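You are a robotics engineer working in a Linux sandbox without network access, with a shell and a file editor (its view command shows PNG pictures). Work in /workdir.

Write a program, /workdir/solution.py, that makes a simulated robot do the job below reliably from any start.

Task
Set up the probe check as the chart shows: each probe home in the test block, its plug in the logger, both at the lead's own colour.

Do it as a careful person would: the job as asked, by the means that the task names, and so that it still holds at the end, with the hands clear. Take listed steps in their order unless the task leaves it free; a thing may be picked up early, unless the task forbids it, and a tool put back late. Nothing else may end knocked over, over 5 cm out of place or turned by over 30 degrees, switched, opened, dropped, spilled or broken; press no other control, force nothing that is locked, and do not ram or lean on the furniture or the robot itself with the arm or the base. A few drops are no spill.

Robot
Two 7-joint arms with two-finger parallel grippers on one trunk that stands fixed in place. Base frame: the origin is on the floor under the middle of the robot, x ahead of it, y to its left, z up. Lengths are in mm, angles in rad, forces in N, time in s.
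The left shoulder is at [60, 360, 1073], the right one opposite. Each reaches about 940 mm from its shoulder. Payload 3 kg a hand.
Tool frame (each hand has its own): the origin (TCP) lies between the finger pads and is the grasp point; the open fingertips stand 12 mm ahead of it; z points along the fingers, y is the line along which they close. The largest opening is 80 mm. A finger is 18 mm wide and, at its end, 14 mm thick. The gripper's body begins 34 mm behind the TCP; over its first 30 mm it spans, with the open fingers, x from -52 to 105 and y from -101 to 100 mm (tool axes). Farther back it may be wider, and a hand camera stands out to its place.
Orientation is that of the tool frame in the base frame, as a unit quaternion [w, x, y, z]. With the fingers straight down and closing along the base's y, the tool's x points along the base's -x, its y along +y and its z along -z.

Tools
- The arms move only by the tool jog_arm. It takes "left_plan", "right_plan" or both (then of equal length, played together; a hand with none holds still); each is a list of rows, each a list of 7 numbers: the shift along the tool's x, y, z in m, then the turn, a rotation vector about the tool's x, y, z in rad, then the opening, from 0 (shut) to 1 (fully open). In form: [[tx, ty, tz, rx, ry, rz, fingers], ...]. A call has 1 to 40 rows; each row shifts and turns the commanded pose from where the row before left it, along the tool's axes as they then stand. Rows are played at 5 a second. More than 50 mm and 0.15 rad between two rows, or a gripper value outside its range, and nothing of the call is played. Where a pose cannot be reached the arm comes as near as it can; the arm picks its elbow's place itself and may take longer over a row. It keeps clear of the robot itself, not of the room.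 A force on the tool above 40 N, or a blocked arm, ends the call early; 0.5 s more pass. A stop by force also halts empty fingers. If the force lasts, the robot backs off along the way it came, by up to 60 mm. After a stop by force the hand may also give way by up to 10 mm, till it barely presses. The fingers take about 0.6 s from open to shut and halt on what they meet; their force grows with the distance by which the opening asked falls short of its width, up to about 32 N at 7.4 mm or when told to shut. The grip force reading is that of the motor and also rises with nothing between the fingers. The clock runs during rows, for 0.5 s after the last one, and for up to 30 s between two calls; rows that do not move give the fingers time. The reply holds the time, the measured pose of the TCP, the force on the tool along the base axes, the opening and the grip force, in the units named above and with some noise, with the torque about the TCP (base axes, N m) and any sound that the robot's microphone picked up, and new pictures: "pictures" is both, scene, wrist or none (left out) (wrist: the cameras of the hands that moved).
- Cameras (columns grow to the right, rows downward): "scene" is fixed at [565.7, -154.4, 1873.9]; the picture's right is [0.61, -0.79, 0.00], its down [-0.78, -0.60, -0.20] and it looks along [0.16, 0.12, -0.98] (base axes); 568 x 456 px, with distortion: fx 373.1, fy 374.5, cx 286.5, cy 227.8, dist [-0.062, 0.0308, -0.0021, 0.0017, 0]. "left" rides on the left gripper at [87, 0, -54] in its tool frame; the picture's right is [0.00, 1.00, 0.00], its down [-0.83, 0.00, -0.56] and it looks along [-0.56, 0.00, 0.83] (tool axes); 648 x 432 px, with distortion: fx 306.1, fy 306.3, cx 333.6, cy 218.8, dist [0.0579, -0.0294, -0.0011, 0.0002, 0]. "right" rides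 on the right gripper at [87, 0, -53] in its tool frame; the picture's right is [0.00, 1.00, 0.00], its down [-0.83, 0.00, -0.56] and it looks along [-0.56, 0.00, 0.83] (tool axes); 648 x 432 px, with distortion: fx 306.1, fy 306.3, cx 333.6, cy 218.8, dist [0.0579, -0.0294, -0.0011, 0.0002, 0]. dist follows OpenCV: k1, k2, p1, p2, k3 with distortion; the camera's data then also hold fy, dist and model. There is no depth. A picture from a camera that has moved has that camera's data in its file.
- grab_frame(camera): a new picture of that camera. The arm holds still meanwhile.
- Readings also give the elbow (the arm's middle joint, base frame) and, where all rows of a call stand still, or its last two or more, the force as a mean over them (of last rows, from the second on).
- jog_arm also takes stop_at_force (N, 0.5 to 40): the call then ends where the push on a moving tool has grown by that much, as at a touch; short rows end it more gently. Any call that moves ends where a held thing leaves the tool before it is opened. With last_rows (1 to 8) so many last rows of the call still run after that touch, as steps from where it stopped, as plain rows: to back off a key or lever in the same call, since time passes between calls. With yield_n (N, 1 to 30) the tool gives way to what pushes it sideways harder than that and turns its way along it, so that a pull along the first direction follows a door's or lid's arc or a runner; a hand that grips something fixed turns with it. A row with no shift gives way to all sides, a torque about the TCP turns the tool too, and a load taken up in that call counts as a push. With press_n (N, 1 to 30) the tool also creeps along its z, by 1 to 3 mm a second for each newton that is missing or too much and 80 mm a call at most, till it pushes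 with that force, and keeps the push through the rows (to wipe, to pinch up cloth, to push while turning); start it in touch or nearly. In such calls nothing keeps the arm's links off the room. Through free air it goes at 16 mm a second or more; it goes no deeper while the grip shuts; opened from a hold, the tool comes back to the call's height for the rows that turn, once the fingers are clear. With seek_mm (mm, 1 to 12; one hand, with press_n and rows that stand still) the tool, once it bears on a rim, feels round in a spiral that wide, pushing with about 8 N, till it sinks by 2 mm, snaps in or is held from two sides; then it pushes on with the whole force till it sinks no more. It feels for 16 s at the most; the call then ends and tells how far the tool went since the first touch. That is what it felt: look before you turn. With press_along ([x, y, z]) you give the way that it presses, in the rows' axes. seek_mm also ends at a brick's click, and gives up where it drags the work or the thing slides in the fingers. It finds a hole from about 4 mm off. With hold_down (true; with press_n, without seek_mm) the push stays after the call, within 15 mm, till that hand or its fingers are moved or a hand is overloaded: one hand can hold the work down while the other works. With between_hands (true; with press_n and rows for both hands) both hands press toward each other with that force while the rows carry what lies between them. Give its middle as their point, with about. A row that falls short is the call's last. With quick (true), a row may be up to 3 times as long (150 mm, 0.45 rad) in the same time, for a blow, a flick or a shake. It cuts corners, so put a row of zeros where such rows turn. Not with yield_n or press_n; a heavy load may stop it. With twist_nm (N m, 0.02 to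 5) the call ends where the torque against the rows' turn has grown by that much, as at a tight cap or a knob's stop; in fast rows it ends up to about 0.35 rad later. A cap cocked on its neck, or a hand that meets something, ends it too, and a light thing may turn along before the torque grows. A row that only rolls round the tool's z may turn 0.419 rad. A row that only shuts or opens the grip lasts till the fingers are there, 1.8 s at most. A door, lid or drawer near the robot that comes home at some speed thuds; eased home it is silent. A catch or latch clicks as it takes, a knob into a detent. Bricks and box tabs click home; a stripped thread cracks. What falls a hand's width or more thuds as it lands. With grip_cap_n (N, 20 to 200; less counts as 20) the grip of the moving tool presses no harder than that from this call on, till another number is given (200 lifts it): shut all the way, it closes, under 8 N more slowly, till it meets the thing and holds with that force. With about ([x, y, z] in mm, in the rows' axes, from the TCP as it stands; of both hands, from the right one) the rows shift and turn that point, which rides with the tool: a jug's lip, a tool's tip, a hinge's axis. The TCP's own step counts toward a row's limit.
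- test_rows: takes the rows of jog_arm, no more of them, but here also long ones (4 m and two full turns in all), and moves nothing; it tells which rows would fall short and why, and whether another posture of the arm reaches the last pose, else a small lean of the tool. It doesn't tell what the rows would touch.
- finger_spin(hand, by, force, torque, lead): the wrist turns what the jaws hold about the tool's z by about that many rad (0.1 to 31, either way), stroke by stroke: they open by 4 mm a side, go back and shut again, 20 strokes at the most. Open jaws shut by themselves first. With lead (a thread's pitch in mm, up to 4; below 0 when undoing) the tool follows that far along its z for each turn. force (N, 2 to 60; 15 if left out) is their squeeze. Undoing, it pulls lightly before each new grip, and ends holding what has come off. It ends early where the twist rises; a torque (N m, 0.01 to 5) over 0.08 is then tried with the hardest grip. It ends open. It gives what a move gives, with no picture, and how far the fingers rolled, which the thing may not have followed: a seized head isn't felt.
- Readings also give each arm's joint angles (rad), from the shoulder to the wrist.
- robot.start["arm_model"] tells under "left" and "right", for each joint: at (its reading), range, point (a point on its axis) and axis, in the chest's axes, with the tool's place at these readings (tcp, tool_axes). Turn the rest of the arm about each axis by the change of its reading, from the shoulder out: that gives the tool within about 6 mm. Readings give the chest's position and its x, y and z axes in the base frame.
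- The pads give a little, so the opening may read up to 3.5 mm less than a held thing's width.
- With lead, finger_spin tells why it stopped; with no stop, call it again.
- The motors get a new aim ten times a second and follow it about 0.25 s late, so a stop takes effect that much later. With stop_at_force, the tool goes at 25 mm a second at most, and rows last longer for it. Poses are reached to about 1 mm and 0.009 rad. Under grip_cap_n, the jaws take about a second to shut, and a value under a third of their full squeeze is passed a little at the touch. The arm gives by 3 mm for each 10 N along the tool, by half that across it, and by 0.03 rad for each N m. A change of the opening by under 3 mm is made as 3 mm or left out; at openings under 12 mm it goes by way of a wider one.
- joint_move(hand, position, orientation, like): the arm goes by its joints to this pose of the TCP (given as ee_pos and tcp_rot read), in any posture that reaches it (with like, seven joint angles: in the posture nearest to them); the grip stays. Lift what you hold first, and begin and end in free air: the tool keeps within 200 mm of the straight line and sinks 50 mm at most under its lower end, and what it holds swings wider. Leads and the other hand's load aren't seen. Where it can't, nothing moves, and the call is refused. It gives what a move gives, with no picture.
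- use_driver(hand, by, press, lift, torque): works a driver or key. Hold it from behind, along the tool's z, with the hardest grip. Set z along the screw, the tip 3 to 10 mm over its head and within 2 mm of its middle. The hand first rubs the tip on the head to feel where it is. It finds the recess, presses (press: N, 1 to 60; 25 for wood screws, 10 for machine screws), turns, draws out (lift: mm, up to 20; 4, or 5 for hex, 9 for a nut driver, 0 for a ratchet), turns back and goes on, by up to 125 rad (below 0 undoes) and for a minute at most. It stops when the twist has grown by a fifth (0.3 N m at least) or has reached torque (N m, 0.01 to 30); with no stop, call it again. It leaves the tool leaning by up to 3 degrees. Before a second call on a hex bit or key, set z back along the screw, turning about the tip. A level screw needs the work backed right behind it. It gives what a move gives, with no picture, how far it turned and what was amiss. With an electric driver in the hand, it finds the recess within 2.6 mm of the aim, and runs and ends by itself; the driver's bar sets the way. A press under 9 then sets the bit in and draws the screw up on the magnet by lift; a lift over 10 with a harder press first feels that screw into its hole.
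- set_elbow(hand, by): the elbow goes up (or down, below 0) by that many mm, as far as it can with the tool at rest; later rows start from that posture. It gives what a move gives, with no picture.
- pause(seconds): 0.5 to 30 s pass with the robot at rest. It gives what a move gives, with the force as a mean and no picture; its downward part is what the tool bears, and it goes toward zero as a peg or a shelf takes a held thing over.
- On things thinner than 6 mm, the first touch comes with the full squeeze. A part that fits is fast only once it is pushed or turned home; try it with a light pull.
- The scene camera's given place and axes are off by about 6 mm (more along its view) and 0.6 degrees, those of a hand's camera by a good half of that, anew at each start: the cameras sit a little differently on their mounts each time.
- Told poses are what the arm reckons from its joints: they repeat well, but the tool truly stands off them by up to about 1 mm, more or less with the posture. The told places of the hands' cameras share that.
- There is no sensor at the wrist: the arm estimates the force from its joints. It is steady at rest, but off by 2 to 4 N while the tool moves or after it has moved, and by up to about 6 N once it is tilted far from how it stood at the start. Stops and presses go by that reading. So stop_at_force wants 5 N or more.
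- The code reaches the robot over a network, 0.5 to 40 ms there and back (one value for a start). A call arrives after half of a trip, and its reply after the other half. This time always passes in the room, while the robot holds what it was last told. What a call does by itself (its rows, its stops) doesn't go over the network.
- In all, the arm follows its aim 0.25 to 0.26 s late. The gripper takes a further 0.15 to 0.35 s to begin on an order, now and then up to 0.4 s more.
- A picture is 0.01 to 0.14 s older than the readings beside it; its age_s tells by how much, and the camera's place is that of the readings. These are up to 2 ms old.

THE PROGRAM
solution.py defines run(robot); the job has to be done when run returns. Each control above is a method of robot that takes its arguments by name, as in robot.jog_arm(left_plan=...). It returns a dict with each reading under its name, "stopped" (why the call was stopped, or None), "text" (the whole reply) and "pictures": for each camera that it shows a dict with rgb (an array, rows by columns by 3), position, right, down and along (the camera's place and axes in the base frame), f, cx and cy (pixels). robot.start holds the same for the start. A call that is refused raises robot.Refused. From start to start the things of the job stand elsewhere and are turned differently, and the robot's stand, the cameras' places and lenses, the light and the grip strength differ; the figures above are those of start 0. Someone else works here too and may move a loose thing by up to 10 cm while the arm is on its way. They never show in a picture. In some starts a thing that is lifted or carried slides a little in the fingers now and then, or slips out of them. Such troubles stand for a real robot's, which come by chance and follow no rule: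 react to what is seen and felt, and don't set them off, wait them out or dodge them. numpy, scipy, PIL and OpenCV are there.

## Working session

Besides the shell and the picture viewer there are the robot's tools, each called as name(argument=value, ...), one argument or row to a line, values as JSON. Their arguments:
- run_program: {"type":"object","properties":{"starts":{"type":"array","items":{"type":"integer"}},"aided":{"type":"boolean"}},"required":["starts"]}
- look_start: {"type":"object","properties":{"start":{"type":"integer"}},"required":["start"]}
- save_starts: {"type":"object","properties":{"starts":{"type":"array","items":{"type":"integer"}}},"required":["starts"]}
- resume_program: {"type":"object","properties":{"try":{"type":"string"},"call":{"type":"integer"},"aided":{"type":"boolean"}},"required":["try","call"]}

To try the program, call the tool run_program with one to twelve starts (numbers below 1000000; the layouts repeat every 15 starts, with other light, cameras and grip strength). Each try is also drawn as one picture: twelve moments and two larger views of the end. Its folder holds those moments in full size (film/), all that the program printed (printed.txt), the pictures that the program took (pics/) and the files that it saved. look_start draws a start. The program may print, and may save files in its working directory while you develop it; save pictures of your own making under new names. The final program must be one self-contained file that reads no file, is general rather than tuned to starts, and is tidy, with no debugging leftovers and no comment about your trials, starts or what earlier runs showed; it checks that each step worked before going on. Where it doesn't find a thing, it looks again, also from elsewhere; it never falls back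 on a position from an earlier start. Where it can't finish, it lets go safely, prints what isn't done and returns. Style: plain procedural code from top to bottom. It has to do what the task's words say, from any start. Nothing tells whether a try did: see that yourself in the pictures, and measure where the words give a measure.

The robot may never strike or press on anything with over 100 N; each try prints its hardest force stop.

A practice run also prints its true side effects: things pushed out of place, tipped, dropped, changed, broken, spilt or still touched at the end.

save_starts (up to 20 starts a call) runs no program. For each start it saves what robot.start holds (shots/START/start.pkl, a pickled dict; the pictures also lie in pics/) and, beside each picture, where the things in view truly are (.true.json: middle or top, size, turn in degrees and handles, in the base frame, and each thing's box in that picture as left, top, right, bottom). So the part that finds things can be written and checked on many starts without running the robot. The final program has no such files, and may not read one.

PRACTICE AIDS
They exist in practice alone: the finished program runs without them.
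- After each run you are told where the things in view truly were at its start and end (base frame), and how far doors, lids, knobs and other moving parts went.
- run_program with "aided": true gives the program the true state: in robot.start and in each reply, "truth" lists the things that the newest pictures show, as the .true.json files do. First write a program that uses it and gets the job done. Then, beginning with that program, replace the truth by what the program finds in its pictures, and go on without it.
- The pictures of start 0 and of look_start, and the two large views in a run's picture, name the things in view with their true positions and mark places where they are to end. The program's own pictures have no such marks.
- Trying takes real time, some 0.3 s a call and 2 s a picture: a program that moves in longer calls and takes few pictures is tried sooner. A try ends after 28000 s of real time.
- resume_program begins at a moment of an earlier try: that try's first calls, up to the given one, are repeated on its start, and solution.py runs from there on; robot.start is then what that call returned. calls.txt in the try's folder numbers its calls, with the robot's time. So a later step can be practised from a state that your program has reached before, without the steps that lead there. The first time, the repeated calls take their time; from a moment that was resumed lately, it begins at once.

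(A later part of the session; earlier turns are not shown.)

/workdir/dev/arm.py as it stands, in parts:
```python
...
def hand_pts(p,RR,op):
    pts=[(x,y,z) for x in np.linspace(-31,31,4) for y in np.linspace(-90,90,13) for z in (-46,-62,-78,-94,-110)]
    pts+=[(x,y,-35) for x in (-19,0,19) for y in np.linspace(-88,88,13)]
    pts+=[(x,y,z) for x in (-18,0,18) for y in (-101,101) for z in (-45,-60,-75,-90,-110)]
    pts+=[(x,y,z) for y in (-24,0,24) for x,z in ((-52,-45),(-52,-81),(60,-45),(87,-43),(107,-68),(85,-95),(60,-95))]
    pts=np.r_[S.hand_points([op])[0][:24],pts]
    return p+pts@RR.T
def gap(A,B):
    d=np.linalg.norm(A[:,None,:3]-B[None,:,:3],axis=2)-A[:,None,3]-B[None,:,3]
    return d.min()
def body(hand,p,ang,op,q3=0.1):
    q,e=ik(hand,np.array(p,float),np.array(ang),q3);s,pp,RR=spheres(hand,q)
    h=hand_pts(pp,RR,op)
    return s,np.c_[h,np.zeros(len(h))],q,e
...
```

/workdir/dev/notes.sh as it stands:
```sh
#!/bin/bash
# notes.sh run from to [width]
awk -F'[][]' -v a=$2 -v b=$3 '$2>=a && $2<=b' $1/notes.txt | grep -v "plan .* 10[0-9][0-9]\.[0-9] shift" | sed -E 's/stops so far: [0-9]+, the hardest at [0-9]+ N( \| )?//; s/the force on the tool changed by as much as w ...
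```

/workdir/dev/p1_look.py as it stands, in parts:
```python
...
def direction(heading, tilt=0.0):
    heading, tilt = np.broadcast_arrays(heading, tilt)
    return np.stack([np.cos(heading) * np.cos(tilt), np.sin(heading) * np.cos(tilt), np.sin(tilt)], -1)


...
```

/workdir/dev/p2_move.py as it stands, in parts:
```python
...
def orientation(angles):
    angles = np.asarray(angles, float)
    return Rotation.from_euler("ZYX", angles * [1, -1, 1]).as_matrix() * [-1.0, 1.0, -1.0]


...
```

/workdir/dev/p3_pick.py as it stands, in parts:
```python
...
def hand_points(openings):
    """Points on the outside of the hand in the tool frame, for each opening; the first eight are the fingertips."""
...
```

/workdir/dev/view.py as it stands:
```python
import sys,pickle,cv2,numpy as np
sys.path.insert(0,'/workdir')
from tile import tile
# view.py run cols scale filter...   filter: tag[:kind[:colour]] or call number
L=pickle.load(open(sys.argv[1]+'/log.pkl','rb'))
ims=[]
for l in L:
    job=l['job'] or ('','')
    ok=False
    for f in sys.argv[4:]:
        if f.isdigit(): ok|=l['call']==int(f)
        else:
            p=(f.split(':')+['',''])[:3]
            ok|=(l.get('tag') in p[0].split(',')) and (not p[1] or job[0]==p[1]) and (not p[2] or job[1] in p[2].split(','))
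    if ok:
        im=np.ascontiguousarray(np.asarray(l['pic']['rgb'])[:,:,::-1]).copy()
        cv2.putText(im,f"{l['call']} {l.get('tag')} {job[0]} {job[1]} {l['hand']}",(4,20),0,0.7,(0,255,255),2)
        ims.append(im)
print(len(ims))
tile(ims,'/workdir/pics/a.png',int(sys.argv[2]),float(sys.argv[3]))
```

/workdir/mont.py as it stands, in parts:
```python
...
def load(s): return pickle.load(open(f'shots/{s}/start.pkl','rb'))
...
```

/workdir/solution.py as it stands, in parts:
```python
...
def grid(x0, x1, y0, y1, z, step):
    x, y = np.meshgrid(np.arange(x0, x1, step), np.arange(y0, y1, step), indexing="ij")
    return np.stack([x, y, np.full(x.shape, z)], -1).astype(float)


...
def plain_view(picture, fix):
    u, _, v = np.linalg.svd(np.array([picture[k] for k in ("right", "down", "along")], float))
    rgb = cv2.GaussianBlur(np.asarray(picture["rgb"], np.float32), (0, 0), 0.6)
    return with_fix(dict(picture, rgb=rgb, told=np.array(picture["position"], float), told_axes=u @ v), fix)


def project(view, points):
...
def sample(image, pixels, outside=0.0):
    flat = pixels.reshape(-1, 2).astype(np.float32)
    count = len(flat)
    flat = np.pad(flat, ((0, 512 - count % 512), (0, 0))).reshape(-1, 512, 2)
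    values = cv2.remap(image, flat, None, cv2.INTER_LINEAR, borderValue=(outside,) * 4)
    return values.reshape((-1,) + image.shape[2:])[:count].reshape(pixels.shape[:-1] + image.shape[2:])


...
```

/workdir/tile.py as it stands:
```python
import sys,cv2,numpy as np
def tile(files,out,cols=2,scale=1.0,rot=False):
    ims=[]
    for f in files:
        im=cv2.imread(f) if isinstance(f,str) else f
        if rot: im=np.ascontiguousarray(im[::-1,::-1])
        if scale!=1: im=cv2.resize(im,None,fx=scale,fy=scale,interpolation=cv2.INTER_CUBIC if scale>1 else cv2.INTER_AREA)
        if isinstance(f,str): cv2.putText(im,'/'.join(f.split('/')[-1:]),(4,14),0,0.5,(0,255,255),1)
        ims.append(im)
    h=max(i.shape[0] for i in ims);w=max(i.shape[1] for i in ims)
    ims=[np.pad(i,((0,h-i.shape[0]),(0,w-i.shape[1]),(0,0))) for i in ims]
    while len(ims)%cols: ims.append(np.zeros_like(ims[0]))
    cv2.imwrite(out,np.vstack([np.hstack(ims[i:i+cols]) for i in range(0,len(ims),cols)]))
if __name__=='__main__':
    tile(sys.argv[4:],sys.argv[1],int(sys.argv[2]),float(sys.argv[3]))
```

```bash
cd /workdir && cat > dev/arm2.py <<'E'
from arm import *
np.set_printoptions(precision=2,suppress=True,linewidth=200)
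def boxd(pts,lo,hi):
    mid=(np.array(lo)+hi)/2;half=(np.array(hi)-lo)/2
    out=np.abs(pts[:,:3]-mid)-half
    return (np.linalg.norm(np.maximum(out,0),axis=1)+np.minimum(out.max(1),0)-pts[:,3]).min()
res=[]
cases=[(fx,yc,k) for fx,yc in((670,-100),(670,90)) for k in(0,1,3)]
P={c:[body('left',[c[0]+dx,c[1]+112-32*c[2],769.5],np.array([0,p,0])*D,18,q3) for dx,p,q3 in((-22,11,0.1),(-22,20,-0.1),(-60,11,0.3))] for c in cases}
for yaw in (-20,0,20,45,70,90):
  for tilt in (25,35,45):
    for lean in(-10,5,20):
      # fingers point inward (+y) by tilt and forward by lean
      z=np.array([np.tan(lean*D),np.tan(tilt*D),-1.]);z/=np.linalg.norm(z)
      x=-S.direction(yaw*D);x-=z*(x@z);x/=np.linalg.norm(x);RR=np.c_[x,np.cross(z,x),z]
      ang=R.from_matrix(RR*[-1,1,-1]).as_euler('ZYX')*[1,-1,1]
      tips=S.hand_points([0.0])[0,:8]@RR.T;tip=tips[tips[:,2].argmin()]
      for d in(150,170):
        r=[]
        for c in cases:
            fx,yc,k=c;y=max(112-32*k-d,-127)
            p=np.array([fx+24,yc+y,786.25])-tip
            for q3 in(-0.1,0.2):
                B=body('right',p,ang,0,q3)
                r.append([min(gap(A[0],B[0]) for A in P[c]),min(gap(A[1],B[1]) for A in P[c]),min(min(gap(A[0],B[1]),gap(A[1],B[0])) for A in P[c]),
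                  boxd(B[1],[fx+80,-400,700],[fx+175,400,865.5]),boxd(B[1][24:],[fx,yc-136,700],[fx+60,yc+136,786.25]),B[1][:,2].min()-740,B[2][5],-B[3]])
        r=np.min(r,0)
        if r[1]>5 and r[3]>4 and r[4]>4: print(yaw,tilt,lean,d,(ang/D).round(),r.round(1),flush=True)
E
cd dev && time python arm2.py
```

```text
0 25 20 150 [-8. 16. 26.] [15.5  5.6 27.7 15.9  6.3 46.2  0.1 -0.1]
0 25 20 170 [-8. 16. 26.] [15.5  7.8 27.7 15.9  9.2 46.2  0.1 -0.1]
real	0m48.619s
user	0m36.614s
sys	0m12.202s
```

```bash
cd /workdir/dev && cat > arm3.py <<'E'
from arm import *
np.set_printoptions(precision=2,suppress=True,linewidth=200)
def boxd(pts,lo,hi):
    mid=(np.array(lo)+hi)/2;half=(np.array(hi)-lo)/2
    out=np.abs(pts[:,:3]-mid)-half
    return (np.linalg.norm(np.maximum(out,0),axis=1)+np.minimum(out.max(1),0)-pts[:,3]).min()
for k,d in((0,175),(0,200),(1,200),(3,146)):
  cases=[(fx,yc,k) for fx,yc in((670,-100),(670,90))]
  P={c:[body('left',[c[0]+dx,c[1]+112-32*c[2],769.5],np.array([0,p,0])*D,18,q3) for dx,p,q3 in((-22,11,0.1),(-22,20,-0.1),(-60,11,0.3))] for c in cases}
  res=[]
  for yaw in (-30,-15,0,15,30,60,90):
   for pitch in (0,10,20,30,45):
    for roll in(-30,-15,0,15,25,35,45):
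      ang=np.array([yaw,pitch,roll])*D;RR=S.orientation(ang)
      if RR[1,2]<0.2: continue
      tips=S.hand_points([0.0])[0,:8]@RR.T;tip=tips[tips[:,2].argmin()]
      c=cases[0];fx,yc,k=c;y=max(112-32*k-d,-130);p=np.array([fx+24,yc+y,786.25])-tip
      h=hand_pts(p,RR,0);h=np.c_[h,np.zeros(len(h))]
      s=[min(gap(A[1],h) for A in P[c]),boxd(h,[fx+80,-400,700],[fx+175,400,865.5]),boxd(h[24:],[fx,yc-136,700],[fx+60,yc+136,786.25]),h[:,2].min()-740]
      if min(s)<4: continue
      r=[]
      for c in cases:
            fx,yc,k=c
            p=np.array([fx+24,yc+y,786.25])-tip
            for q3 in(-0.1,0.2):
                B=body('right',p,ang,0,q3)
                r.append([min(gap(A[0],B[0]) for A in P[c]),min(min(gap(A[0],B[1]),gap(A[1],B[0])) for A in P[c]),B[2][5],-B[3]])
      res.append((yaw,pitch,roll,*s,*np.min(r,0)))
  res=np.array(res);print(k,d,len(res))
  print(res[np.argsort(-np.minimum(res[:,7],4*res[:,3:6].min(1)))[:8]].round(1))
E
time python arm3.py
```

```text
0 175 26
[[-15.    0.   25.   17.6  11.8  16.   46.2  50.6  62.5   0.4  -0.1]
 [  0.    0.   25.   10.4  13.   17.5  46.2  63.7  57.6   0.6  -0.1]
 [ 30.   45.   15.   11.7   9.6  14.2  26.8 103.7  67.    0.1  -0.1]
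 [-30.   10.   35.   30.2  15.1   9.   40.6  57.1  78.3   0.   -0.1]
 [ 60.   45.  -30.   10.2  23.   19.1  21.2  35.3  49.4  -0.7  -0. ]
 [-30.    0.   25.   16.4  12.8  17.3  46.2  34.   65.3   0.3  -0. ]
 [-30.   20.   35.   17.6  28.1  10.7  39.1  33.2  63.3  -0.2  -0.1]
 [  0.   20.   25.    7.2  14.9  13.1  46.2  49.6  52.6   0.1  -0.1]]
0 200 57
[[ 30.   45.    0.   23.   22.   26.2  30.   84.5  82.9  -0.4  -0.1]
 [  0.   30.   25.   20.4  26.9  19.8  46.2  74.9  75.1  -0.2  -2.3]
 [-30.   30.   35.   20.8  38.   18.7  37.8  86.4  76.9  -0.5  -0.1]
 [ 15.   45.   15.   17.9  30.6  19.5  26.8  97.7  73.2  -0.4  -0. ]
 [-30.    0.   35.   51.4  19.5  17.6  42.3  93.5 102.    0.2  -0. ]
 [-30.   20.   35.   36.1  28.1  18.2  39.1  66.   86.1  -0.2  -0. ]
 [ 60.   45.  -30.   34.6  23.   26.   21.2  65.4  69.1  -0.7  -0.1]
 [-30.   10.   35.   52.9  15.1  17.7  40.6  80.6 101.5   0.   -0. ]]
1 200 57
[[-15.   30.   45.   42.6  33.3  26.6  23.4 149.3  97.3   0.3  -0. ]
 [-30.   20.   45.   43.5  33.3  25.7  23.2 127.2  99.7   0.1  -0. ]
 [  0.   45.   35.   37.6  30.5  25.1  18.9 144.7  92.8   0.3  -0.1]
 [-30.   30.   45.   31.6  41.2  24.3  23.4 122.2  87.6  -0.6  -0.1]
 [-15.   20.   35.   34.8  24.2  30.3  39.1  98.9  88.4   0.1  -0. ]
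 [-15.   20.   45.   50.6  23.9  28.6  23.2 156.2 105.2   0.3  -0.1]
 [  0.   30.   35.   37.6  23.3  30.5  37.8 132.9  92.7   0.2  -0.1]
 [-15.   30.   35.   23.3  35.3  27.7  37.8 109.5  80.2  -0.4  -0.1]]
3 146 21
[[-15.    0.   45.   23.2  17.9  39.6  25.  102.8  66.3   0.5  -0.1]
 [  0.    0.   45.   20.8  13.   42.9  25.  118.4  68.    0.7  -0.1]
 [-15.   10.   45.   18.9  12.7  37.9  23.8 102.5  64.7   0.4  -0. ]
 [-30.   10.   45.   12.4  20.8  33.9  23.8  87.4  63.2   0.2  -0. ]
 [-15.    0.   35.   11.1  14.9  41.   42.3  60.7  50.3   0.4  -0. ]
 [-30.    0.   45.   16.9   9.9  35.8  25.   96.1  75.1   0.3  -0.1]
 [-15.   10.   35.   12.7   9.9  39.3  40.6  50.8  49.7   0.2  -0.1]
 [  0.    0.   35.    8.6  13.   43.8  42.3  77.5  49.3   0.6  -0. ]]
real	0m21.797s
user	0m17.321s
sys	0m4.657s
```

```bash
cd /workdir && dev/notes.sh runs/012_start8 57 112 190 | cut -c1-190
```

```text
[57] l 154.4 [713.3 248.1 838.2] [16.8 11.8 -0.] err [-0.2 -0.2 0.4] F [1.7, 2.2, 1.0] o 30.4 
[57] hover [736.06 257.02 746.4 0.54 0.] 1.6191750764846802
[57] plan left 1.8 shift -2.5 slant 15 [46. 6. 0.] open 28 depth 7.5 room 12 spare 126 True
[58] l 157.5 [732.1 254.3 775.9] [46.3 6.4 0.1] err [0.3 0.8 0.1] F [0.2, 1.3, 0.6] o 27.5 
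[59] l 159.3 [733.3 254.5 753.8] [46.4 6. -0.3] err [-0.1 -0.7 -0.1] F [0.5, -0.7, 1.3] o 27.5 
[60] l 161.0 [733.4 254.5 753.7] [46.4 5.8 -0.1] err F [1.7, -1.6, 1.5] o 11.8 
[61] l 163.1 [732.3 254. 814.5] [46.4 5.8 -0.1] err [0.4 0.4 0.7] F [1.2, 0.3, -1.6] o 11.8 
[61] hold [-2.3 0.85 9.07] yaw -0.27 pitch 5.21 share 0.96
[61] spot [758. 282. 743.] 1.1
[62] l 167.2 [755.2 278.7 785.2] [29.8 12.3 0.1] err [0.4 -0.5 -0.3] F [-0.2, -0.6, 0.2] o 11.8 
[63] l 169.1 [754.3 279.1 756.3] [29.8 11.8 0.4] err [-0.5 -0.1 0.8] F [1.1, 0.5, 2.0] o 11.8 
[64] l 170.6 [754.3 279.5 756.] [29.8 11.8 0.4] err F [1.6, 1.1, 0.8] o 21.8 
[65] l 171.9 [745.4 274. 804.6] [29.9 11.9 0.3] err [-0.2 0.3 -0.6] F [0.6, 0.1, -0.8] o 21.8 
[65] plan left 0.2 shift -2.5 slant 0 [30. 12. 0.] open 23 depth 8.4 room 22 spare 127 True
[66] l 175.1 [739.4 271.2 838.5] [30. 11.8 -0.2] err [0.4 0.2 0.7] F [-1.3, -0.3, 0.8] o 29.8 
[66] hover [756.98 281.15 746.4 0.48 0.] 1.5663222074508667
[66] plan left 0.2 shift -2.5 slant 0 [27. 12. 0.] open 23 depth 8.4 room 21 spare 129 True
[67] l 178.6 [749.2 276.6 776.7] [27.2 12.2 0.2] err [0. -0.5 0.6] F [0.0, -0.2, -0.5] o 23.0 
[68] l 180.3 [753.1 279.8 754.] [27.4 12. -0.2] err [-0.1 0.6 -0.6] F [0.0, 2.4, 1.6] o 23.0 
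[69] l 182.0 [753.2 279.8 754.] [27.4 12. -0.2] err F [0.6, 2.6, 1.9] o 11.8 
[70] l 184.1 [749.8 277.2 814.3] [27.7 11.9 0.] err [0.3 -0.1 0.1] F [1.2, 2.0, -0.4] o 11.8 
[70] hold [-1.29 1.25 7.67] yaw 2.11 pitch 8.5 share 0.78
[71] l 191.0 [705.5 124.7 891.3] [-1.6 8.3 0.2] err [-1.1 -0. -0.5] F [0.9, 1.8, -0.1] o 11.8 
[71] row (([1.14, -0.59, 0.48, -0.]), 281)
[71] hold [-1.45 1.16 8.78] yaw 0.35 pitch 10.69 share 0.98
[71] steady [799.75 -19.21 885.07] [9.91] 99.41354409827034
[72] r 197.7 [799.2 -21.7 898.] [90.3 27.8 -32.] err [-0.6 -2.5 -2.1] F [1.0, -0.4, -1.3] o 0.0 
[73] r 199.7 [799.1 -19.9 885.] [90.2 28.2 -31.7] err [-0.7 -0.7 5.9] F [-0.1, -0.6, 1.2] o 0.0 stopped in row 7 (right hand): TOUCH
[74] r 201.4 [798.9 -19.9 884.6] [90.5 28.5 -32.3] err F [-4.9, -5.6, 26.9] o 0.0 
[75] l 205.5 [732.7 124.8 827.1] [-0. 10.8 0.1] err [0.4 0.4 -1.2] F [0.7, -0.6, 0.5] H[-4.5, -5.6, 26.5] o 11.8 
[75] row (([0.67, -0.39, -0.09, 0.]), 85)
[75] hold [-1.22 1.31 8.51] yaw 0.24 pitch 10.66 share 0.96
[75] offset [-5.23 0.83 -0.79]
[76] l 207.6 [732.6 123.8 828.6] [0.5 10.4 -0.] err [-0.4 -0. 0.6] F [0.2, 1.4, 0.1] H[-4.5, -5.3, 26.7] o 11.8 
[76] row (([0.15, -0.37, -0.1 , 0.]), 89)
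[76] hold [-0.96 1.06 8.27] yaw 0.1 pitch 10.95 share 0.93
[76] offset [-5.74 0.11 0.67]
[77] l 210.0 [733.9 123.9 827.7] [0.5 10.9 0.1] err [0.6 0.2 0.] F [1.5, -0.9, -1.3] H[-4.5, -5.2, 26.9] o 11.8 
[77] row (([0.19, -0.03, -0.09, 0.]), 87)
[77] hold [-0.95 0.97 8.44] yaw 0.36 pitch 10.74 share 0.91
[77] offset [-4.38 0.29 0.04]
[78] l 212.5 [739.8 123.9 826.9] [0.5 10.9 0.1] err [-3.5 -0.1 -0.8] F [-1.1, 2.6, 1.8] H[-3.9, -4.9, 26.5] o 11.8 stopped in row 5 (left hand): TOUCH
[79] l 213.6 [740.1 124.1 827.4] [0.5 10.9 0.1] err F [-0.3, 1.7, 0.3] H[-4.4, -5.1, 26.7] o 11.8 
[80] l 214.9 [728.8 123.3 827.9] [0.5 10.9 0.1] err [0.5 -0.3 0.2] F [1.5, 1.6, 0.7] H[-4.2, -5.1, 26.4] o 11.8 
[81] l 216.2 [733.1 124. 827.8] [0.5 10.9 0.1] err [-0.2 0.3 0.1] F [0.8, -1.3, 0.5] H[-4.4, -5.0, 26.8] o 11.8 
[81] row None
[81] hold [-1.73 1.07 8.6] yaw 0.08 pitch 10.66 share 0.93
[81] offset [-4.39 0.36 0.17]
[82] l 219.9 [739.8 124.1 827.5] [0.3 10.9 0.1] err [-2.7 -0. -0.3] F [1.4, -1.1, 0.0] H[-4.8, -5.1, 27.3] o 11.8 stopped in row 6 (left hand): TOUCH
[83] l 221.0 [739.9 124.2 827.5] [0.5 10.9 0.1] err F [1.4, -1.2, 0.0] H[-4.1, -4.9, 26.9] o 11.8 
[84] l 222.4 [727.4 122.6 827.5] [0.5 10.4 -0.] err [-0.1 -0.9 -0.3] F [2.3, 0.8, 1.0] H[-3.9, -4.5, 26.5] o 11.8 
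[85] l 223.7 [732.9 124.6 827.6] [1. 10.6 0.] err [0.4 1. -0.2] F [0.8, 0.4, 0.1] H[-4.2, -5.0, 26.8] o 11.8 
[85] row (([-0.16, 0.15, -0.08, -0.]), 85)
[85] hold [-0.98 0.9 8.29] yaw 0.12 pitch 10.7 share 0.94
[85] offset [-5.31 0.94 0.02]
[86] l 226.1 [733.2 123.9 827.4] [0.5 11.1 0.1] err [0. -0. -0.1] F [-0.1, 0.7, 0.4] H[-4.2, -4.7, 26.6] o 11.8 
[86] row None
[86] hold [-1.19 0.71 8.34] yaw 0.22 pitch 10.59 share 0.94
[86] offset [-4.71 -0.19 0.16]
[87] l 230.3 [740.2 124.2 827.] [0.5 11.3 0.1] err [-2.7 0.2 -0.4] F [-0.9, 2.1, 1.4] H[-4.2, -4.2, 26.5] o 11.8 stopped in row 6 (left hand): TOUCH
[88] l 231.4 [740.2 124.2 827.] [0.5 11.3 0.1] err F [-0.5, 2.0, 1.6] H[-4.3, -3.7, 26.5] o 11.8 
[89] l 232.9 [727.5 123.6 827.2] [0.5 10.3 -0.] err [-0.5 -0.4 -0.3] F [1.4, 0.6, 0.6] H[-4.2, -3.7, 26.4] o 11.8 
[90] r 235.6 [781. -57.6 948.8] [90.2 28.2 -31.9] err [1.8 2.1 -15.8] F [-0.6, -0.3, 0.8] o 0.0 
[91] r 239.3 [389.9 -450.6 1030.3] [0.1 0.2 -0.2] err [-0.1 -0.6 0.3] F [-1.9, -0.1, 0.3] o 0.0 
[91] spot [758. 282. 743.] 1.1
[92] l 244.4 [754.7 280.2 787.1] [30. 12.1 0.1] err [-1.1 0.3 1.6] F [-0.7, 0.7, -0.4] o 11.8 
[93] l 246.5 [755.9 280.2 755.8] [30. 12. 0.1] err [0.1 0.3 0.3] F [-0.1, -1.1, 0.4] o 11.8 
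[94] l 248.1 [755.9 280.2 755.8] [30. 12. 0.1] err F [-0.1, -1.1, 0.5] o 21.8 
[95] l 249.4 [747.6 275.3 804.2] [30.1 12.1 0.2] err [0.7 0.4 -0.5] F [1.4, 1.5, 0.0] o 21.8 
[95] plan left 0.2 shift -2.5 slant 0 [30. 12. 0.] open 23 depth 8.4 room 23 spare 127 True
[96] l 252.5 [738.9 270.3 838.1] [30. 12.1 -0.1] err [-0.1 -0.7 0.3] F [2.5, -0.3, -0.5] o 29.8 
[96] hover [758.57 281.99 746.4 0.51 0.] 1.6006239652633667
[96] plan left 0.2 shift -2.5 slant 0 [29. 12. 0.] open 23 depth 8.4 room 23 spare 127 True
[97] l 256.0 [751. 277.6 776.1] [29.5 12.1 -0.1] err [0.1 -0.1 -0.] F [0.3, 1.3, 0.5] o 23.0 
[98] l 257.7 [754.3 280.4 755.] [29.1 11.7 0.] err [-0.6 0.5 0.4] F [-1.6, 1.3, -0.3] o 23.0 
[99] l 259.4 [754.3 280.3 754.9] [29.1 11.7 0.] err F [-1.5, 1.3, -0.2] o 11.8 
[100] l 261.6 [751.3 277.4 813.8] [29.6 11.9 -0.] err [0.1 -0.5 -0.4] F [-0.3, 2.8, 0.4] o 11.8 
[100] hold [-2.84 1.31 9.99] yaw -0.21 pitch 11.14 share 0.96
[101] l 268.1 [705.6 123.8 893.6] [0.7 11.3 0.] err [-0.4 0.7 -0.2] F [-0.3, 1.4, 1.7] o 11.8 
[101] row (([-0.91, 0.56, 0.31, -0.]), 266)
[101] hold [-1.79 0.92 10.01] yaw 0.12 pitch 11.44 share 0.96
[101] steady [799.72 -19.28 885.02] [9.86] 99.45381594741445
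[102] r 276.8 [800.8 -19.9 902.4] [90.5 28.1 -32.] err [1.1 -0.6 2.4] F [0.5, 0.4, 0.2] o 0.0 
[103] r 279.3 [800.3 -20.1 884.8] [90.5 28.3 -32.3] err [0.6 -0.8 5.8] F [0.5, -0.4, 0.2] o 0.0 stopped in row 8 (right hand): TOUCH
[104] r 281.0 [800.1 -20.2 884.5] [90.9 28.8 -33.] err F [-4.0, -3.2, 25.5] o 0.0 
[105] l 285.3 [732.8 124.8 828.2] [0.2 11.4 -0.] err [1.3 0.2 -1.1] F [0.1, -0.6, 1.3] H[-4.0, -3.0, 25.4] o 11.8 
[105] row (([0.95, -0.64, -0.04, 0.]), 90)
[105] hold [-1.52 0.95 9.66] yaw 0.02 pitch 11.67 share 0.96
[105] offset [-4.84 0.79 -0.93]
[106] l 287.5 [731.9 123.4 829.1] [0.7 11.9 0.2] err [-0.7 -0.5 0.1] F [0.9, 0.5, -0.1] H[-3.9, -3.1, 25.6] o 11.8 
[106] row (([0.71, -0.18, -0.16, -0.]), 84)
[106] hold [-1.68 1.4 9.59] yaw 0.14 pitch 11.42 share 0.93
[106] offset [-6.24 0.37 0.65]
[107] l 290.3 [733.3 123.5 828.8] [0.2 11.5 -0.] err [0.1 0.3 0.1] F [0.1, 0.9, 0.4] H[-3.7, -3.0, 25.5] o 11.8 
[107] row (([-0.52, 0.14, -0.05, 0.]), 87)
[107] hold [-1.8 1.32 9.67] yaw 0.06 pitch 11.3 share 0.94
[107] offset [-4.12 -0.08 0.16]
[108] l 293.9 [741.4 124.8 828.5] [0.3 11.3 0.1] err [-1. 1.2 -0.3] F [-3.2, 0.9, 2.2] H[-3.6, -2.9, 25.4] o 11.8 
[109] l 295.6 [752. 124.9 828.6] [0.7 11.1 -0.2] err [-0.7 -0. 0.1] F [-7.4, 2.5, 2.4] H[-3.1, -2.7, 25.2] o 11.8 heard: snap
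[109] pushed [14.53 1.34 -0.23]
[110] l 296.8 [752. 124.9 828.6] [0.7 11.1 -0.2] err F [-7.3, 2.6, 2.4] H[-3.3, -2.7, 25.3] o 11.8 
[111] l 299.4 [754. 124.1 828.3] [0.7 11.1 -0.2] err F [-1.8, 0.7, 0.3] H[-3.6, -2.9, 25.6] o 17.0 
[112] l 300.7 [742. 124.8 877.3] [0.6 11.1 -0.2] err [-0.3 -0.1 -0.4] F [1.3, 0.2, -1.0] H[-3.4, -2.8, 25.1] o 17.0 
```

```bash
cd /workdir && for r in runs/012_start8 runs/011_start1 runs/011_start8; do echo $r; dev/notes.sh $r 0 9999 170 | grep -B4 -A0 "pushed" | grep -v "hold \|row \|^--" | sed -E 's/H\[[^]]*\]//; s/stops so far.*//' | cut -c1-150 | tail -42; done
```

```text
runs/012_start8
[274] r 723.4 [663.6 -102. 769.7] [4.9 9.7 -0.3] err [-1.2 -0.1 0.] F [-17.2, -6.1, 3.1] o 12.5 
[274] pushed [31.79 -0.39 -0.68]
[280] offset [-6.56 0.06 0.15]
[281] r 739.0 [648.6 -105. 770.2] [7.2 11. -0.1] err [0.2 -0.1 -0.6] F [0.1, -1.2, 0.0] o 12.5 
[282] r 742.4 [682.3 -100.9 769.8] [7. 10.9 -0.1] err [-1.9 -0.4 -0.4] F [-5.6, -2.7, 0.2] o 12.5 
[283] r 743.5 [683.7 -100.9 769.7] [7. 11. -0.1] err [0. -0.2 -0.1] F [-5.6, -2.2, 0.4] o 12.5 heard: snap | 
[283] pushed [40.55 -0.47 -0.95]
[300] offset [-4.23 0.1 -0.22]
[301] r 798.4 [743.1 -67.9 827.6] [1.2 11.5 -0.1] err [-0.2 -0.2 -0.5] F [-2.5, -2.0, -0.8]  o 11.8 
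[302] r 800.1 [750.2 -67.8 827.6] [1.2 11.2 -0.1] err [-3.5 -0.1 0.] F [-15.9, -4.2, 0.9]  o 11.8 
[303] r 801.2 [753.2 -67.6 827.7] [1.2 11.2 -0.1] err [1.6 0.2 0.1] F [-9.6, -1.2, 0.0]  o 11.8 heard: snap | 
[303] pushed [14.81 -0.06 -0.81]
[345] l 915.0 [671. 60.4 768.3] [6.2 10.6 0.2] err [-0.3 -0.4 0.] F [-15.6, 6.1, 5.1]  o 12.8 
[346] l 916.1 [673.2 60.8 767.9] [6.2 10.6 0.3] err [0.8 0.2 -0.4] F [-14.0, 4.2, 4.4]  o 12.8 
[347] l 917.2 [673.7 60.8 768.] [6.2 10.6 0.2] err [-0.9 -0.2 0.1] F [-16.0, 5.9, 6.2]  o 12.8 
[348] l 918.3 [675. 61.2 768.2] [6.2 10.6 0.2] err [-0.1 0.2 0.2] F [-14.3, 2.8, 5.3]  o 12.8 
[348] pushed [45.25 1.24 -0.29]
[357] l 936.5 [676.4 61.1 767.] [4.6 8.7 0.2] err [-1.1 -0.1 -0.1] F [-24.8, 6.1, 6.7]  o 12.8 
[358] l 937.6 [677.9 60.8 766.9] [4.6 8.7 0.3] err [0.1 -0.4 -0.1] F [-24.4, 6.6, 4.9]  o 12.8 
[359] l 938.7 [678.1 60.8 766.8] [4.6 8.7 0.3] err [-1.2 -0.1 -0.1] F [-27.3, 7.1, 5.5]  o 12.8 
[360] l 939.8 [678.2 60.8 766.8] [4.5 8.6 0.4] err [-1.3 -0.1 0.] F [-30.6, 7.7, 6.4]  o 12.8 
[360] pushed [38.79 0.8 -2.62]
[368] l 956.2 [678.8 61. 766.6] [3.8 8.7 0.5] err [-1.3 -0.1 0.] F [-14.9, 3.0, 5.7]  o 12.5 
[369] l 957.4 [678.8 60.9 766.6] [3.6 8.6 0.5] err [-1.4 -0.2 0.] F [-20.7, 3.9, 7.3]  o 12.5 
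[370] l 958.5 [678.9 60.9 766.5] [3.6 8.5 0.6] err [-1.3 -0.1 -0.1] F [-23.6, 4.4, 8.0]  o 12.5 
[371] l 959.6 [678.9 60.9 766.5] [3.6 8.4 0.5] err [-1.4 -0.1 0.] F [-26.6, 4.9, 8.8]  o 12.5 
[371] pushed [32.8 1.34 -2.71]
[395] l 1018.0 [675.3 61.4 768.4] [1.7 10.6 0.3] err [-1.3 -0.2 0.1] F [-5.5, 2.5, -0.3] o 12.5 
[396] l 1019.1 [676.7 61.2 768.6] [1.7 10.6 0.3] err [0. -0.2 0.2] F [-9.2, 3.4, 1.6] o 12.5 
[397] l 1020.2 [677.5 61.4 768.6] [1.7 10.6 0.3] err [-0.6 0.2 0.] F [-10.2, 3.5, 2.7] o 12.5 
[398] l 1021.4 [679.5 61.5 768.6] [1.7 10.6 0.3] err [0.6 0.1 0.] F [-11.9, 3.6, 1.7] o 12.5 
[398] pushed [34.67 -0.11 -1.82]
[404] l 1035.1 [681.6 61.9 768.3] [1.4 10.7 0.1] err [-3.7 0.6 -1.2] F [-10.2, 2.3, 0.9] o 12.5 
[405] l 1036.3 [683.4 61.6 768.4] [1.4 10.8 0.1] err [0.4 -0.3 0.1] F [-9.1, 3.1, 1.4] o 12.5 
[406] l 1037.4 [684.5 61.7 768.3] [1.4 10.8 0.1] err [-0.3 0.1 -0.1] F [-11.4, 2.8, 2.2] o 12.5 
[407] l 1038.5 [686.4 61.9 768.2] [1.5 10.9 0.1] err [0.5 0.2 -0.1] F [-9.7, 1.9, 0.6] o 12.5 heard: snap | 
[407] pushed [42.18 0.39 -1.49]
[425] offset [-4.06 -0.21 -0.02]
[426] l 1091.2 [742.5 91.2 828.] [2.5 12.5 0.1] err [-0.7 0.4 -0.3] F [-1.7, 0.2, -1.5]  o 11.8 
[427] l 1092.9 [749.9 91.4 828.] [2.6 12.2 0.2] err [-3.5 -0.3 0.] F [-15.5, 2.4, 2.2]  o 11.8 
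[428] l 1094.0 [752.9 91.5 828.] [2.5 12.3 0.2] err [1.6 0. 0.] F [-9.3, 3.2, 0.2]  o 11.8 heard: snap | 
[428] pushed [14.74 0.12 -0.44]
runs/011_start1
runs/011_start8
```

```bash
cd /workdir && python dev/view.py runs/012_start8 4 0.7 stuck,home:probe && dev/notes.sh runs/012_start8 336 372 170 | sed -E 's/H\[[^]]*\]/H/; s/stops so far: [0-9]+//' | cut -c1-170
```

```text
13
[336] l 892.4 [597.6 48.8 832.2] [7.3 11.3 0.5] err [0.4 -0.2 -0.2] F [-0.5, 0.6, 0.6] o 12.2 
[336] row (([1.91, 0.78, 1.4 , -0.]), 246)
[336] hold [0.68 0.85 7.] yaw -0.13 pitch 11.14 share 0.82
[336] steady [738.38 -78.43 805.73] [-6.35] 157.7689621921021
[337] r 898.4 [739.3 -82.7 820.8] [96.4 27.7 -32.] err [0.9 -4.3 0.1] F [-2.3, -6.3, 3.3] o 0.0 
[338] r 899.5 [739.7 -82.7 820.5] [96.7 27.4 -32.4] err [1.3 -4.3 20.8] F [-3.9, -3.9, 4.4] o 0.0  | stopped in row 3 (right hand): TOUCH
[339] r 901.2 [741. -82.9 819.6] [97.8 27. -34.4] err F [-8.6, -5.8, 24.4] o 0.0 
[340] l 905.5 [624.8 53.8 768.3] [6.8 11.3 0.] err [0.5 0.4 -0.4] F [2.0, 0.5, 0.4] H o 12.2 
[340] row (([-0.16, 0.6 , 0.08, -0.01]), 99)
[340] hold [1.12 1.31 6.65] yaw -0.05 pitch 10.56 share 0.85
[340] offset [-5.4 0.07 0.53]
[341] l 908.3 [635.6 55.4 769.] [6.8 10.9 0.] err [0.5 0.4 0.7] F [0.4, 0.3, 0.4] H o 12.2 
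[342] l 911.6 [666.3 60.1 768.5] [6.3 10.5 0.2] err [-4.7 0.7 -0.5] F [-13.6, 2.7, 4.5] H o 12.5 
[343] l 912.7 [667. 60.1 768.2] [6.3 10.5 0.2] err [-0.7 -0.2 -0.3] F [-14.3, 2.6, 4.1] H o 12.5 
[344] l 913.9 [669.9 60.6 768.3] [6.2 10.6 0.2] err [1.5 0.3 0.1] F [-14.1, 3.3, 4.1] H o 12.8 
[345] l 915.0 [671. 60.4 768.3] [6.2 10.6 0.2] err [-0.3 -0.4 0.] F [-15.6, 6.1, 5.1] H o 12.8 
[346] l 916.1 [673.2 60.8 767.9] [6.2 10.6 0.3] err [0.8 0.2 -0.4] F [-14.0, 4.2, 4.4] H o 12.8 
[347] l 917.2 [673.7 60.8 768.] [6.2 10.6 0.2] err [-0.9 -0.2 0.1] F [-16.0, 5.9, 6.2] H o 12.8 
[348] l 918.3 [675. 61.2 768.2] [6.2 10.6 0.2] err [-0.1 0.2 0.2] F [-14.3, 2.8, 5.3] H o 12.8 
[348] pushed [45.25 1.24 -0.29]
[349] l 919.4 [675. 61.2 768.2] [6.1 10.6 0.2] err F [-14.4, 2.7, 5.2] H o 12.8 
[350] l 922.9 [624.9 52.5 767.] [7.4 11.1 -0.1] err [4.6 -1.1 -1.5] F [0.3, -0.1, 1.3] H o 12.5 
[351] l 924.2 [624.3 53.7 768.5] [6.3 10.7 -0.1] err [-0.9 -0.4 -0.] F [0.4, 0.9, -1.0] H o 12.5 
[351] row (([4.62, -0.54, 0.18, -0.02]), 103)
[351] hold [2.87 1.32 5.71] yaw -0.01 pitch 9.68 share 0.74
[351] offset [-14.15 0.32 1.44]
[352] l 926.7 [633.1 55.3 768.4] [5.4 9.5 -0.2] err [-0.3 -0.1 0.3] F [0.0, 0.3, -2.1] H o 12.5 
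[352] row (([0.2 , 0.09, -0.16, -0.01]), 95)
[352] hold [3.23 1.16 6.08] yaw -0.05 pitch 9.69 share 0.85
[352] offset [-6.51 -0.18 -0.11]
[353] l 929.8 [645.3 56.3 767.8] [5.4 9.6 -0.2] err [0.7 0.1 -0.6] F [-0.4, 0.0, 2.1] H o 12.5 
[354] l 933.2 [676. 61.2 767.1] [4.6 9.1 0.1] err [-4.5 2. -0.7] F [-14.4, 5.0, 2.7] H o 12.8 
[355] l 934.3 [676. 61.1 767.1] [4.6 9.1 0.2] err [-1.4 -0.2 0.] F [-17.8, 5.5, 4.5] H o 12.8 
[356] l 935.4 [676.1 61.1 767.1] [4.6 9. 0.2] err [-1.3 -0.1 0.] F [-23.4, 6.1, 6.2] H o 12.8 
[357] l 936.5 [676.4 61.1 767.] [4.6 8.7 0.2] err [-1.1 -0.1 -0.1] F [-24.8, 6.1, 6.7] H o 12.8 
[358] l 937.6 [677.9 60.8 766.9] [4.6 8.7 0.3] err [0.1 -0.4 -0.1] F [-24.4, 6.6, 4.9] H o 12.8 
[359] l 938.7 [678.1 60.8 766.8] [4.6 8.7 0.3] err [-1.2 -0.1 -0.1] F [-27.3, 7.1, 5.5] H o 12.8 
[360] l 939.8 [678.2 60.8 766.8] [4.5 8.6 0.4] err [-1.3 -0.1 0.] F [-30.6, 7.7, 6.4] H o 12.8 
[360] pushed [38.79 0.8 -2.62]
[361] l 941.0 [678.2 60.8 766.8] [4.5 8.6 0.4] err F [-30.7, 7.6, 6.6] H o 12.8 
[362] l 944.2 [640.5 54.8 769.1] [5.3 10.6 -0.1] err [11. -1. 0.8] F [1.7, -0.9, -1.1] H o 12.5 
[363] l 945.5 [634.8 55.5 767.9] [4.8 9.6 -0.1] err [0.3 -0.7 -0.4] F [2.2, -0.2, 1.3] H o 12.5 
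[363] row (([1.96, -0.64, 0.04, -0.01]), 92)
[363] hold [6.64 0.98 3.67] yaw 0.11 pitch 11.03 share 0.83
[363] offset [-11.45 -0.02 -0.14]
[364] l 949.5 [650.7 57. 768.9] [4.7 9.6 -0.1] err [-0.5 0.4 1.] F [1.8, -1.3, -0.8] H o 12.5 
[365] l 952.9 [678.7 61.1 766.6] [3.8 8.9 0.3] err [-8.5 1.6 -2.3] F [-2.4, -0.2, 2.4] H o 12.5  | stopped in row 14 (left hand): TOUCH
[366] l 954.0 [678.7 61. 766.6] [3.8 8.9 0.4] err [-1.4 -0.2 0.] F [-6.2, 1.8, 3.5] H o 12.5 
[367] l 955.1 [678.7 61. 766.6] [3.6 8.8 0.4] err [-1.4 -0.1 0.] F [-12.2, 2.6, 5.1] H o 12.5 
[368] l 956.2 [678.8 61. 766.6] [3.8 8.7 0.5] err [-1.3 -0.1 0.] F [-14.9, 3.0, 5.7] H o 12.5 
[369] l 957.4 [678.8 60.9 766.6] [3.6 8.6 0.5] err [-1.4 -0.2 0.] F [-20.7, 3.9, 7.3] H o 12.5 
[370] l 958.5 [678.9 60.9 766.5] [3.6 8.5 0.6] err [-1.3 -0.1 -0.1] F [-23.6, 4.4, 8.0] H o 12.5 
[371] l 959.6 [678.9 60.9 766.5] [3.6 8.4 0.5] err [-1.4 -0.1 0.] F [-26.6, 4.9, 8.8] H o 12.5 
[371] pushed [32.8 1.34 -2.71]
[372] l 960.7 [678.9 60.9 766.5] [3.6 8.4 0.5] err F [-26.5, 5.0, 8.8] H o 12.5 
```

View /workdir/pics/a.png

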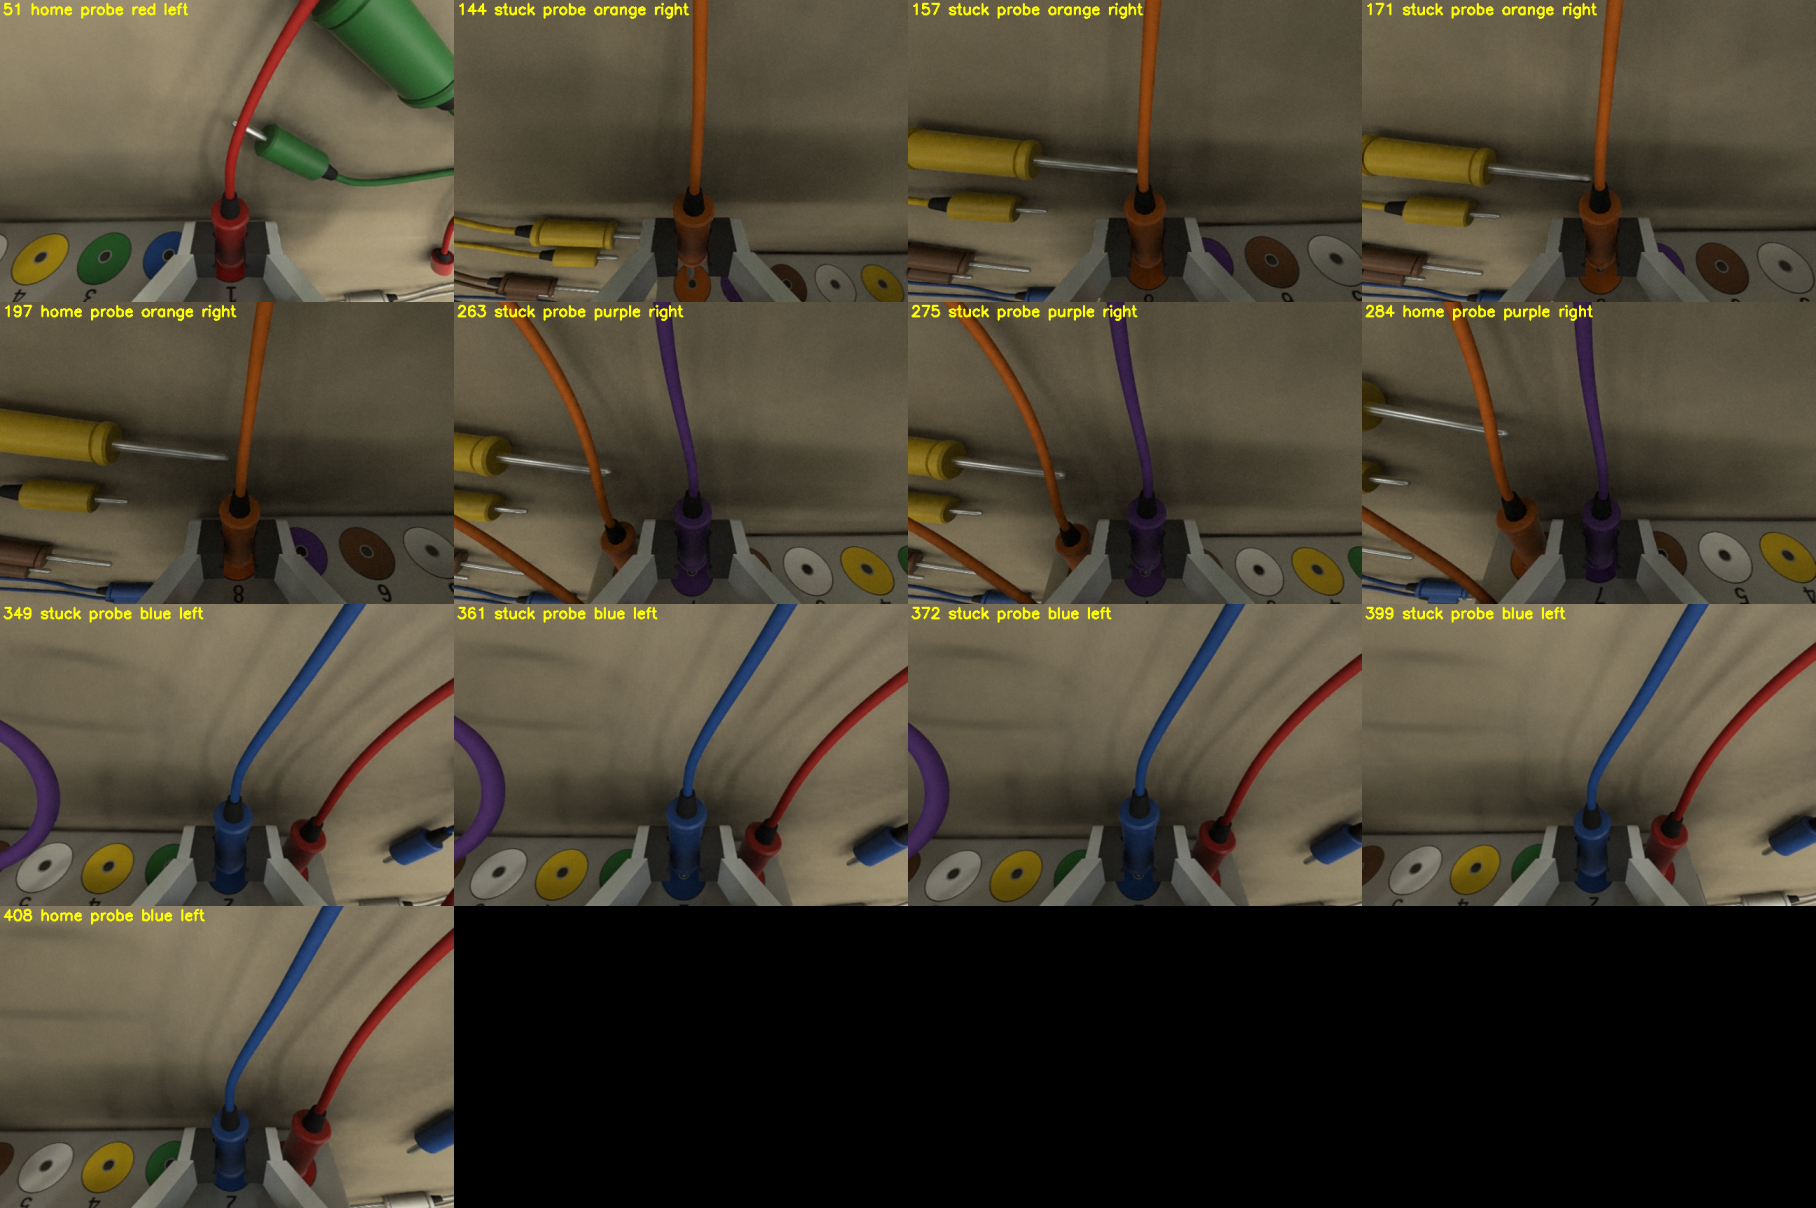

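```bash
cd /workdir && grep -E "spot|hover|=====|film" runs/012_start8/notes.txt | sed -E 's/ +/ /g' | cut -c1-170 | head -64; python - <<'E'
import pickle
g=pickle.load(open('/workdir/dev/gt.pkl','rb')); print(type(g), list(g)[:3] if isinstance(g,dict) else g[:1])
k=list(g)[0]; print(g[k] if isinstance(g,dict) else '')
E
```

```text
[21] ===== probe red
[24] hover [719.68 233.88 747.3 4.67 0. ] 1.6619619131088257
[28] spot [754. 286. 743.] 1.1
[30] film [('red probe', [718.0, 226.0, 953.0]), ('red plug', [767.0, 238.0, 747.0])]
[32] film [('red probe', [812.0, 235.0, 1263.0]), ('red plug', [765.0, 236.0, 856.0])]
[34] film [('red probe', [825.0, 290.0, 1263.0]), ('red plug', [767.0, 264.0, 858.0])]
[36] film [('red probe', [748.0, 242.0, 1075.0]), ('red plug', [745.0, 277.0, 750.0])]
[38] film [('red probe', [579.0, 95.0, 883.0]), ('red plug', [732.0, 265.0, 747.0])]
[54] ===== plug red
[57] hover [736.06 257.02 746.4 0.54 0. ] 1.6191750764846802
[61] spot [758. 282. 743.] 1.1
[66] hover [756.98 281.15 746.4 0.48 0. ] 1.5663222074508667
[91] spot [758. 282. 743.] 1.1
[96] hover [758.57 281.99 746.4 0.51 0. ] 1.6006239652633667
[113] ===== probe orange
[116] hover [ 560.15 -213.54 747.3 1.41 0. ] 1.597689151763916
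[120] spot [ 576. -310. 743.] 1.7
[122] film []
[124] film []
[126] film []
[128] film []
[130] film []
[179] hover [ 607.66 -132.03 747.3 0.02 0. ] 1.6037988662719727
[200] ===== plug orange
[203] hover [ 574.4 -284.98 746.4 -0.58 0. ] 1.6771204471588135
[221] ===== probe purple
[225] hover [636.41 266.99 747.3 4.59 0. ] 1.5947182178497314
[229] spot [ 576. -278. 743.] 1.5
[231] film []
[233] film []
[235] film []
[237] film []
[239] film []
[245] hover [ 613.85 -102.28 747.3 0.43 0. ] 1.613253116607666
[287] ===== plug purple
[290] hover [ 583.69 -273.61 746.4 -0.89 0. ] 1.7000000476837158
[307] ===== probe blue
[311] hover [ 840.53 -218.79 747.3 1.45 0. ] 1.6447008848190308
[315] spot [696. 280. 743.] 0.2
[317] film [('blue probe', [763.0, -211.0, 952.0]), ('blue plug', [885.0, -232.0, 747.0])]
[319] film [('blue probe', [847.0, -227.0, 1264.0]), ('blue plug', [773.0, -257.0, 862.0])]
[321] film [('blue probe', [772.0, 216.0, 1261.0]), ('blue plug', [734.0, 176.0, 857.0])]
[323] film [('blue probe', [766.0, 232.0, 1244.0]), ('blue plug', [731.0, 186.0, 840.0])]
[325] film [('blue probe', [592.0, 59.0, 881.0]), ('blue plug', [702.0, 177.0, 750.0])]
[331] hover [615.13 39.51 747.3 -0.3 0. ] 1.6527756452560425
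[380] hover [626.82 54.36 747.3 -0.1 0. ] 1.6364322900772095
[411] ===== plug blue
[414] hover [703.94 181.39 746.4 -0.15 0. ] 1.6915791034698486
<class 'list'> [{('red', 'plug'): {'kind': 'plug', 'pose': array([759.26963077, 207.14222177, 747.        ,   4.6007736 ,
         0.        ]), 'score': 1.7000000476837158}, ('red', 'probe'): {'kind': 'probe', 'pose': array([720.20377251, 204.65271761, 747.        ,   4.55069254,
         0.        ]), 'score': 1.6902730464935303}, ('green', 'plug'): {'kind': 'plug', 'pose': array([602.3419298 , 181.79957858, 747.        ,   5.07796938,
         0.        ]), 'score': 1.7000000476837158}, ('white', 'plug'): {'kind': 'plug', 'pose': array([910.97089334, 247.07395147, 747.        ,   5.10360766,
         0.        ]), 'score': 1.6369860172271729}, ('white', 'probe'): {'kind': 'probe', 'pose': array([876.23321852, 222.80375829, 747.        ,   5.1056889 ,
         0.        ]), 'score': 1.6208000183105469}, ('purple', 'probe'): {'kind': 'probe', 'pose': array([644.02918104, 232.45478305, 747.        ,   4.73552483,
         0.        ]), 'score': 1.6997798681259155}, ('purple', 'plug'): {'kind': 'plug', 'pose': array([682.13987817, 240.75882205, 747.        ,   4.72167031,
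         0.        ]), 'score': 1.7000000476837158}, ('green', 'probe'): {'kind': 'probe', 'pose': array([565.21091552, 160.2139385 , 747.        ,   5.0689972 ,
         0.        ]), 'score': 1.6909918785095215}, ('blue', 'plug'): {'kind': 'plug', 'pose': array([ 921.05641109, -168.30989852,  747.        ,    1.60265073,
          0.        ]), 'score': 1.5950614213943481}, ('blue', 'probe'): {'kind': 'probe', 'pose': array([ 883.93677901, -159.56437093,  747.        ,    1.54561393,
          0.        ]), 'score': 1.6579618453979492}, ('yellow', 'plug'): {'kind': 'plug', 'pose': array([ 684.30188924, -274.7005401 ,  747.        ,    1.65523218,
          0.        ]), 'score': 1.7000000476837158}, ('yellow', 'probe'): {'kind': 'probe', 'pose': array([ 646.08316843, -271.28140569,  747.        ,    1.76513083,
          0.        ]), 'score': 1.6355681419372559}, ('brown', 'plug'): {'kind': 'plug', 'pose': array([ 767.89083182, -272.43141986,  747.        ,    1.39971217,
          0.        ]), 'score': 1.6625404357910156}, ('brown', 'probe'): {'kind': 'probe', 'pose': array([ 731.11117876, -258.40632703,  747.        ,    1.51515558,
          0.        ]), 'score': 1.6755244731903076}, ('orange', 'plug'): {'kind': 'plug', 'pose': array([ 603.5660275 , -153.51094595,  747.        ,    1.47520146,
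          0.        ]), 'score': 1.624241590499878}, ('orange', 'probe'): {'kind': 'probe', 'pose': array([ 565.72233181, -142.81683302,  747.        ,    1.48076544,
          0.        ]), 'score': 1.6575417518615723}}]
```

```bash
cd /workdir && python - <<'E'
import pickle,numpy as np,cv2,sys
sys.path.insert(0,'.')
import solution as S
from tile import tile
ims=[]
for s in range(15):
    st=pickle.load(open(f'shots/{s}/start.pkl','rb'))
    v=S.plain_view(st['pictures']['scene'],np.zeros(6))
    P=S.grid(470,1000,-560,560,743,2.0)
    im=S.sample(np.asarray(st['pictures']['scene']['rgb'],np.float32),S.project(v,P))[::-1,::-1,::-1].clip(0,255).astype(np.uint8).copy()
    for y in (-400,-200,0,200,400): cv2.line(im,(int((560-y)/2),255),(int((560-y)/2),264),(0,0,255),1)
    for x in (500,600,700,800,900): cv2.line(im,(0,int((1000-x)/2)),(8,int((1000-x)/2)),(0,0,255),1)
    cv2.putText(im,str(s),(14,20),0,0.7,(0,255,255),2);ims.append(im)
tile(ims,'pics/a.png',3,1.1)
E
```

```text
(no output)
```

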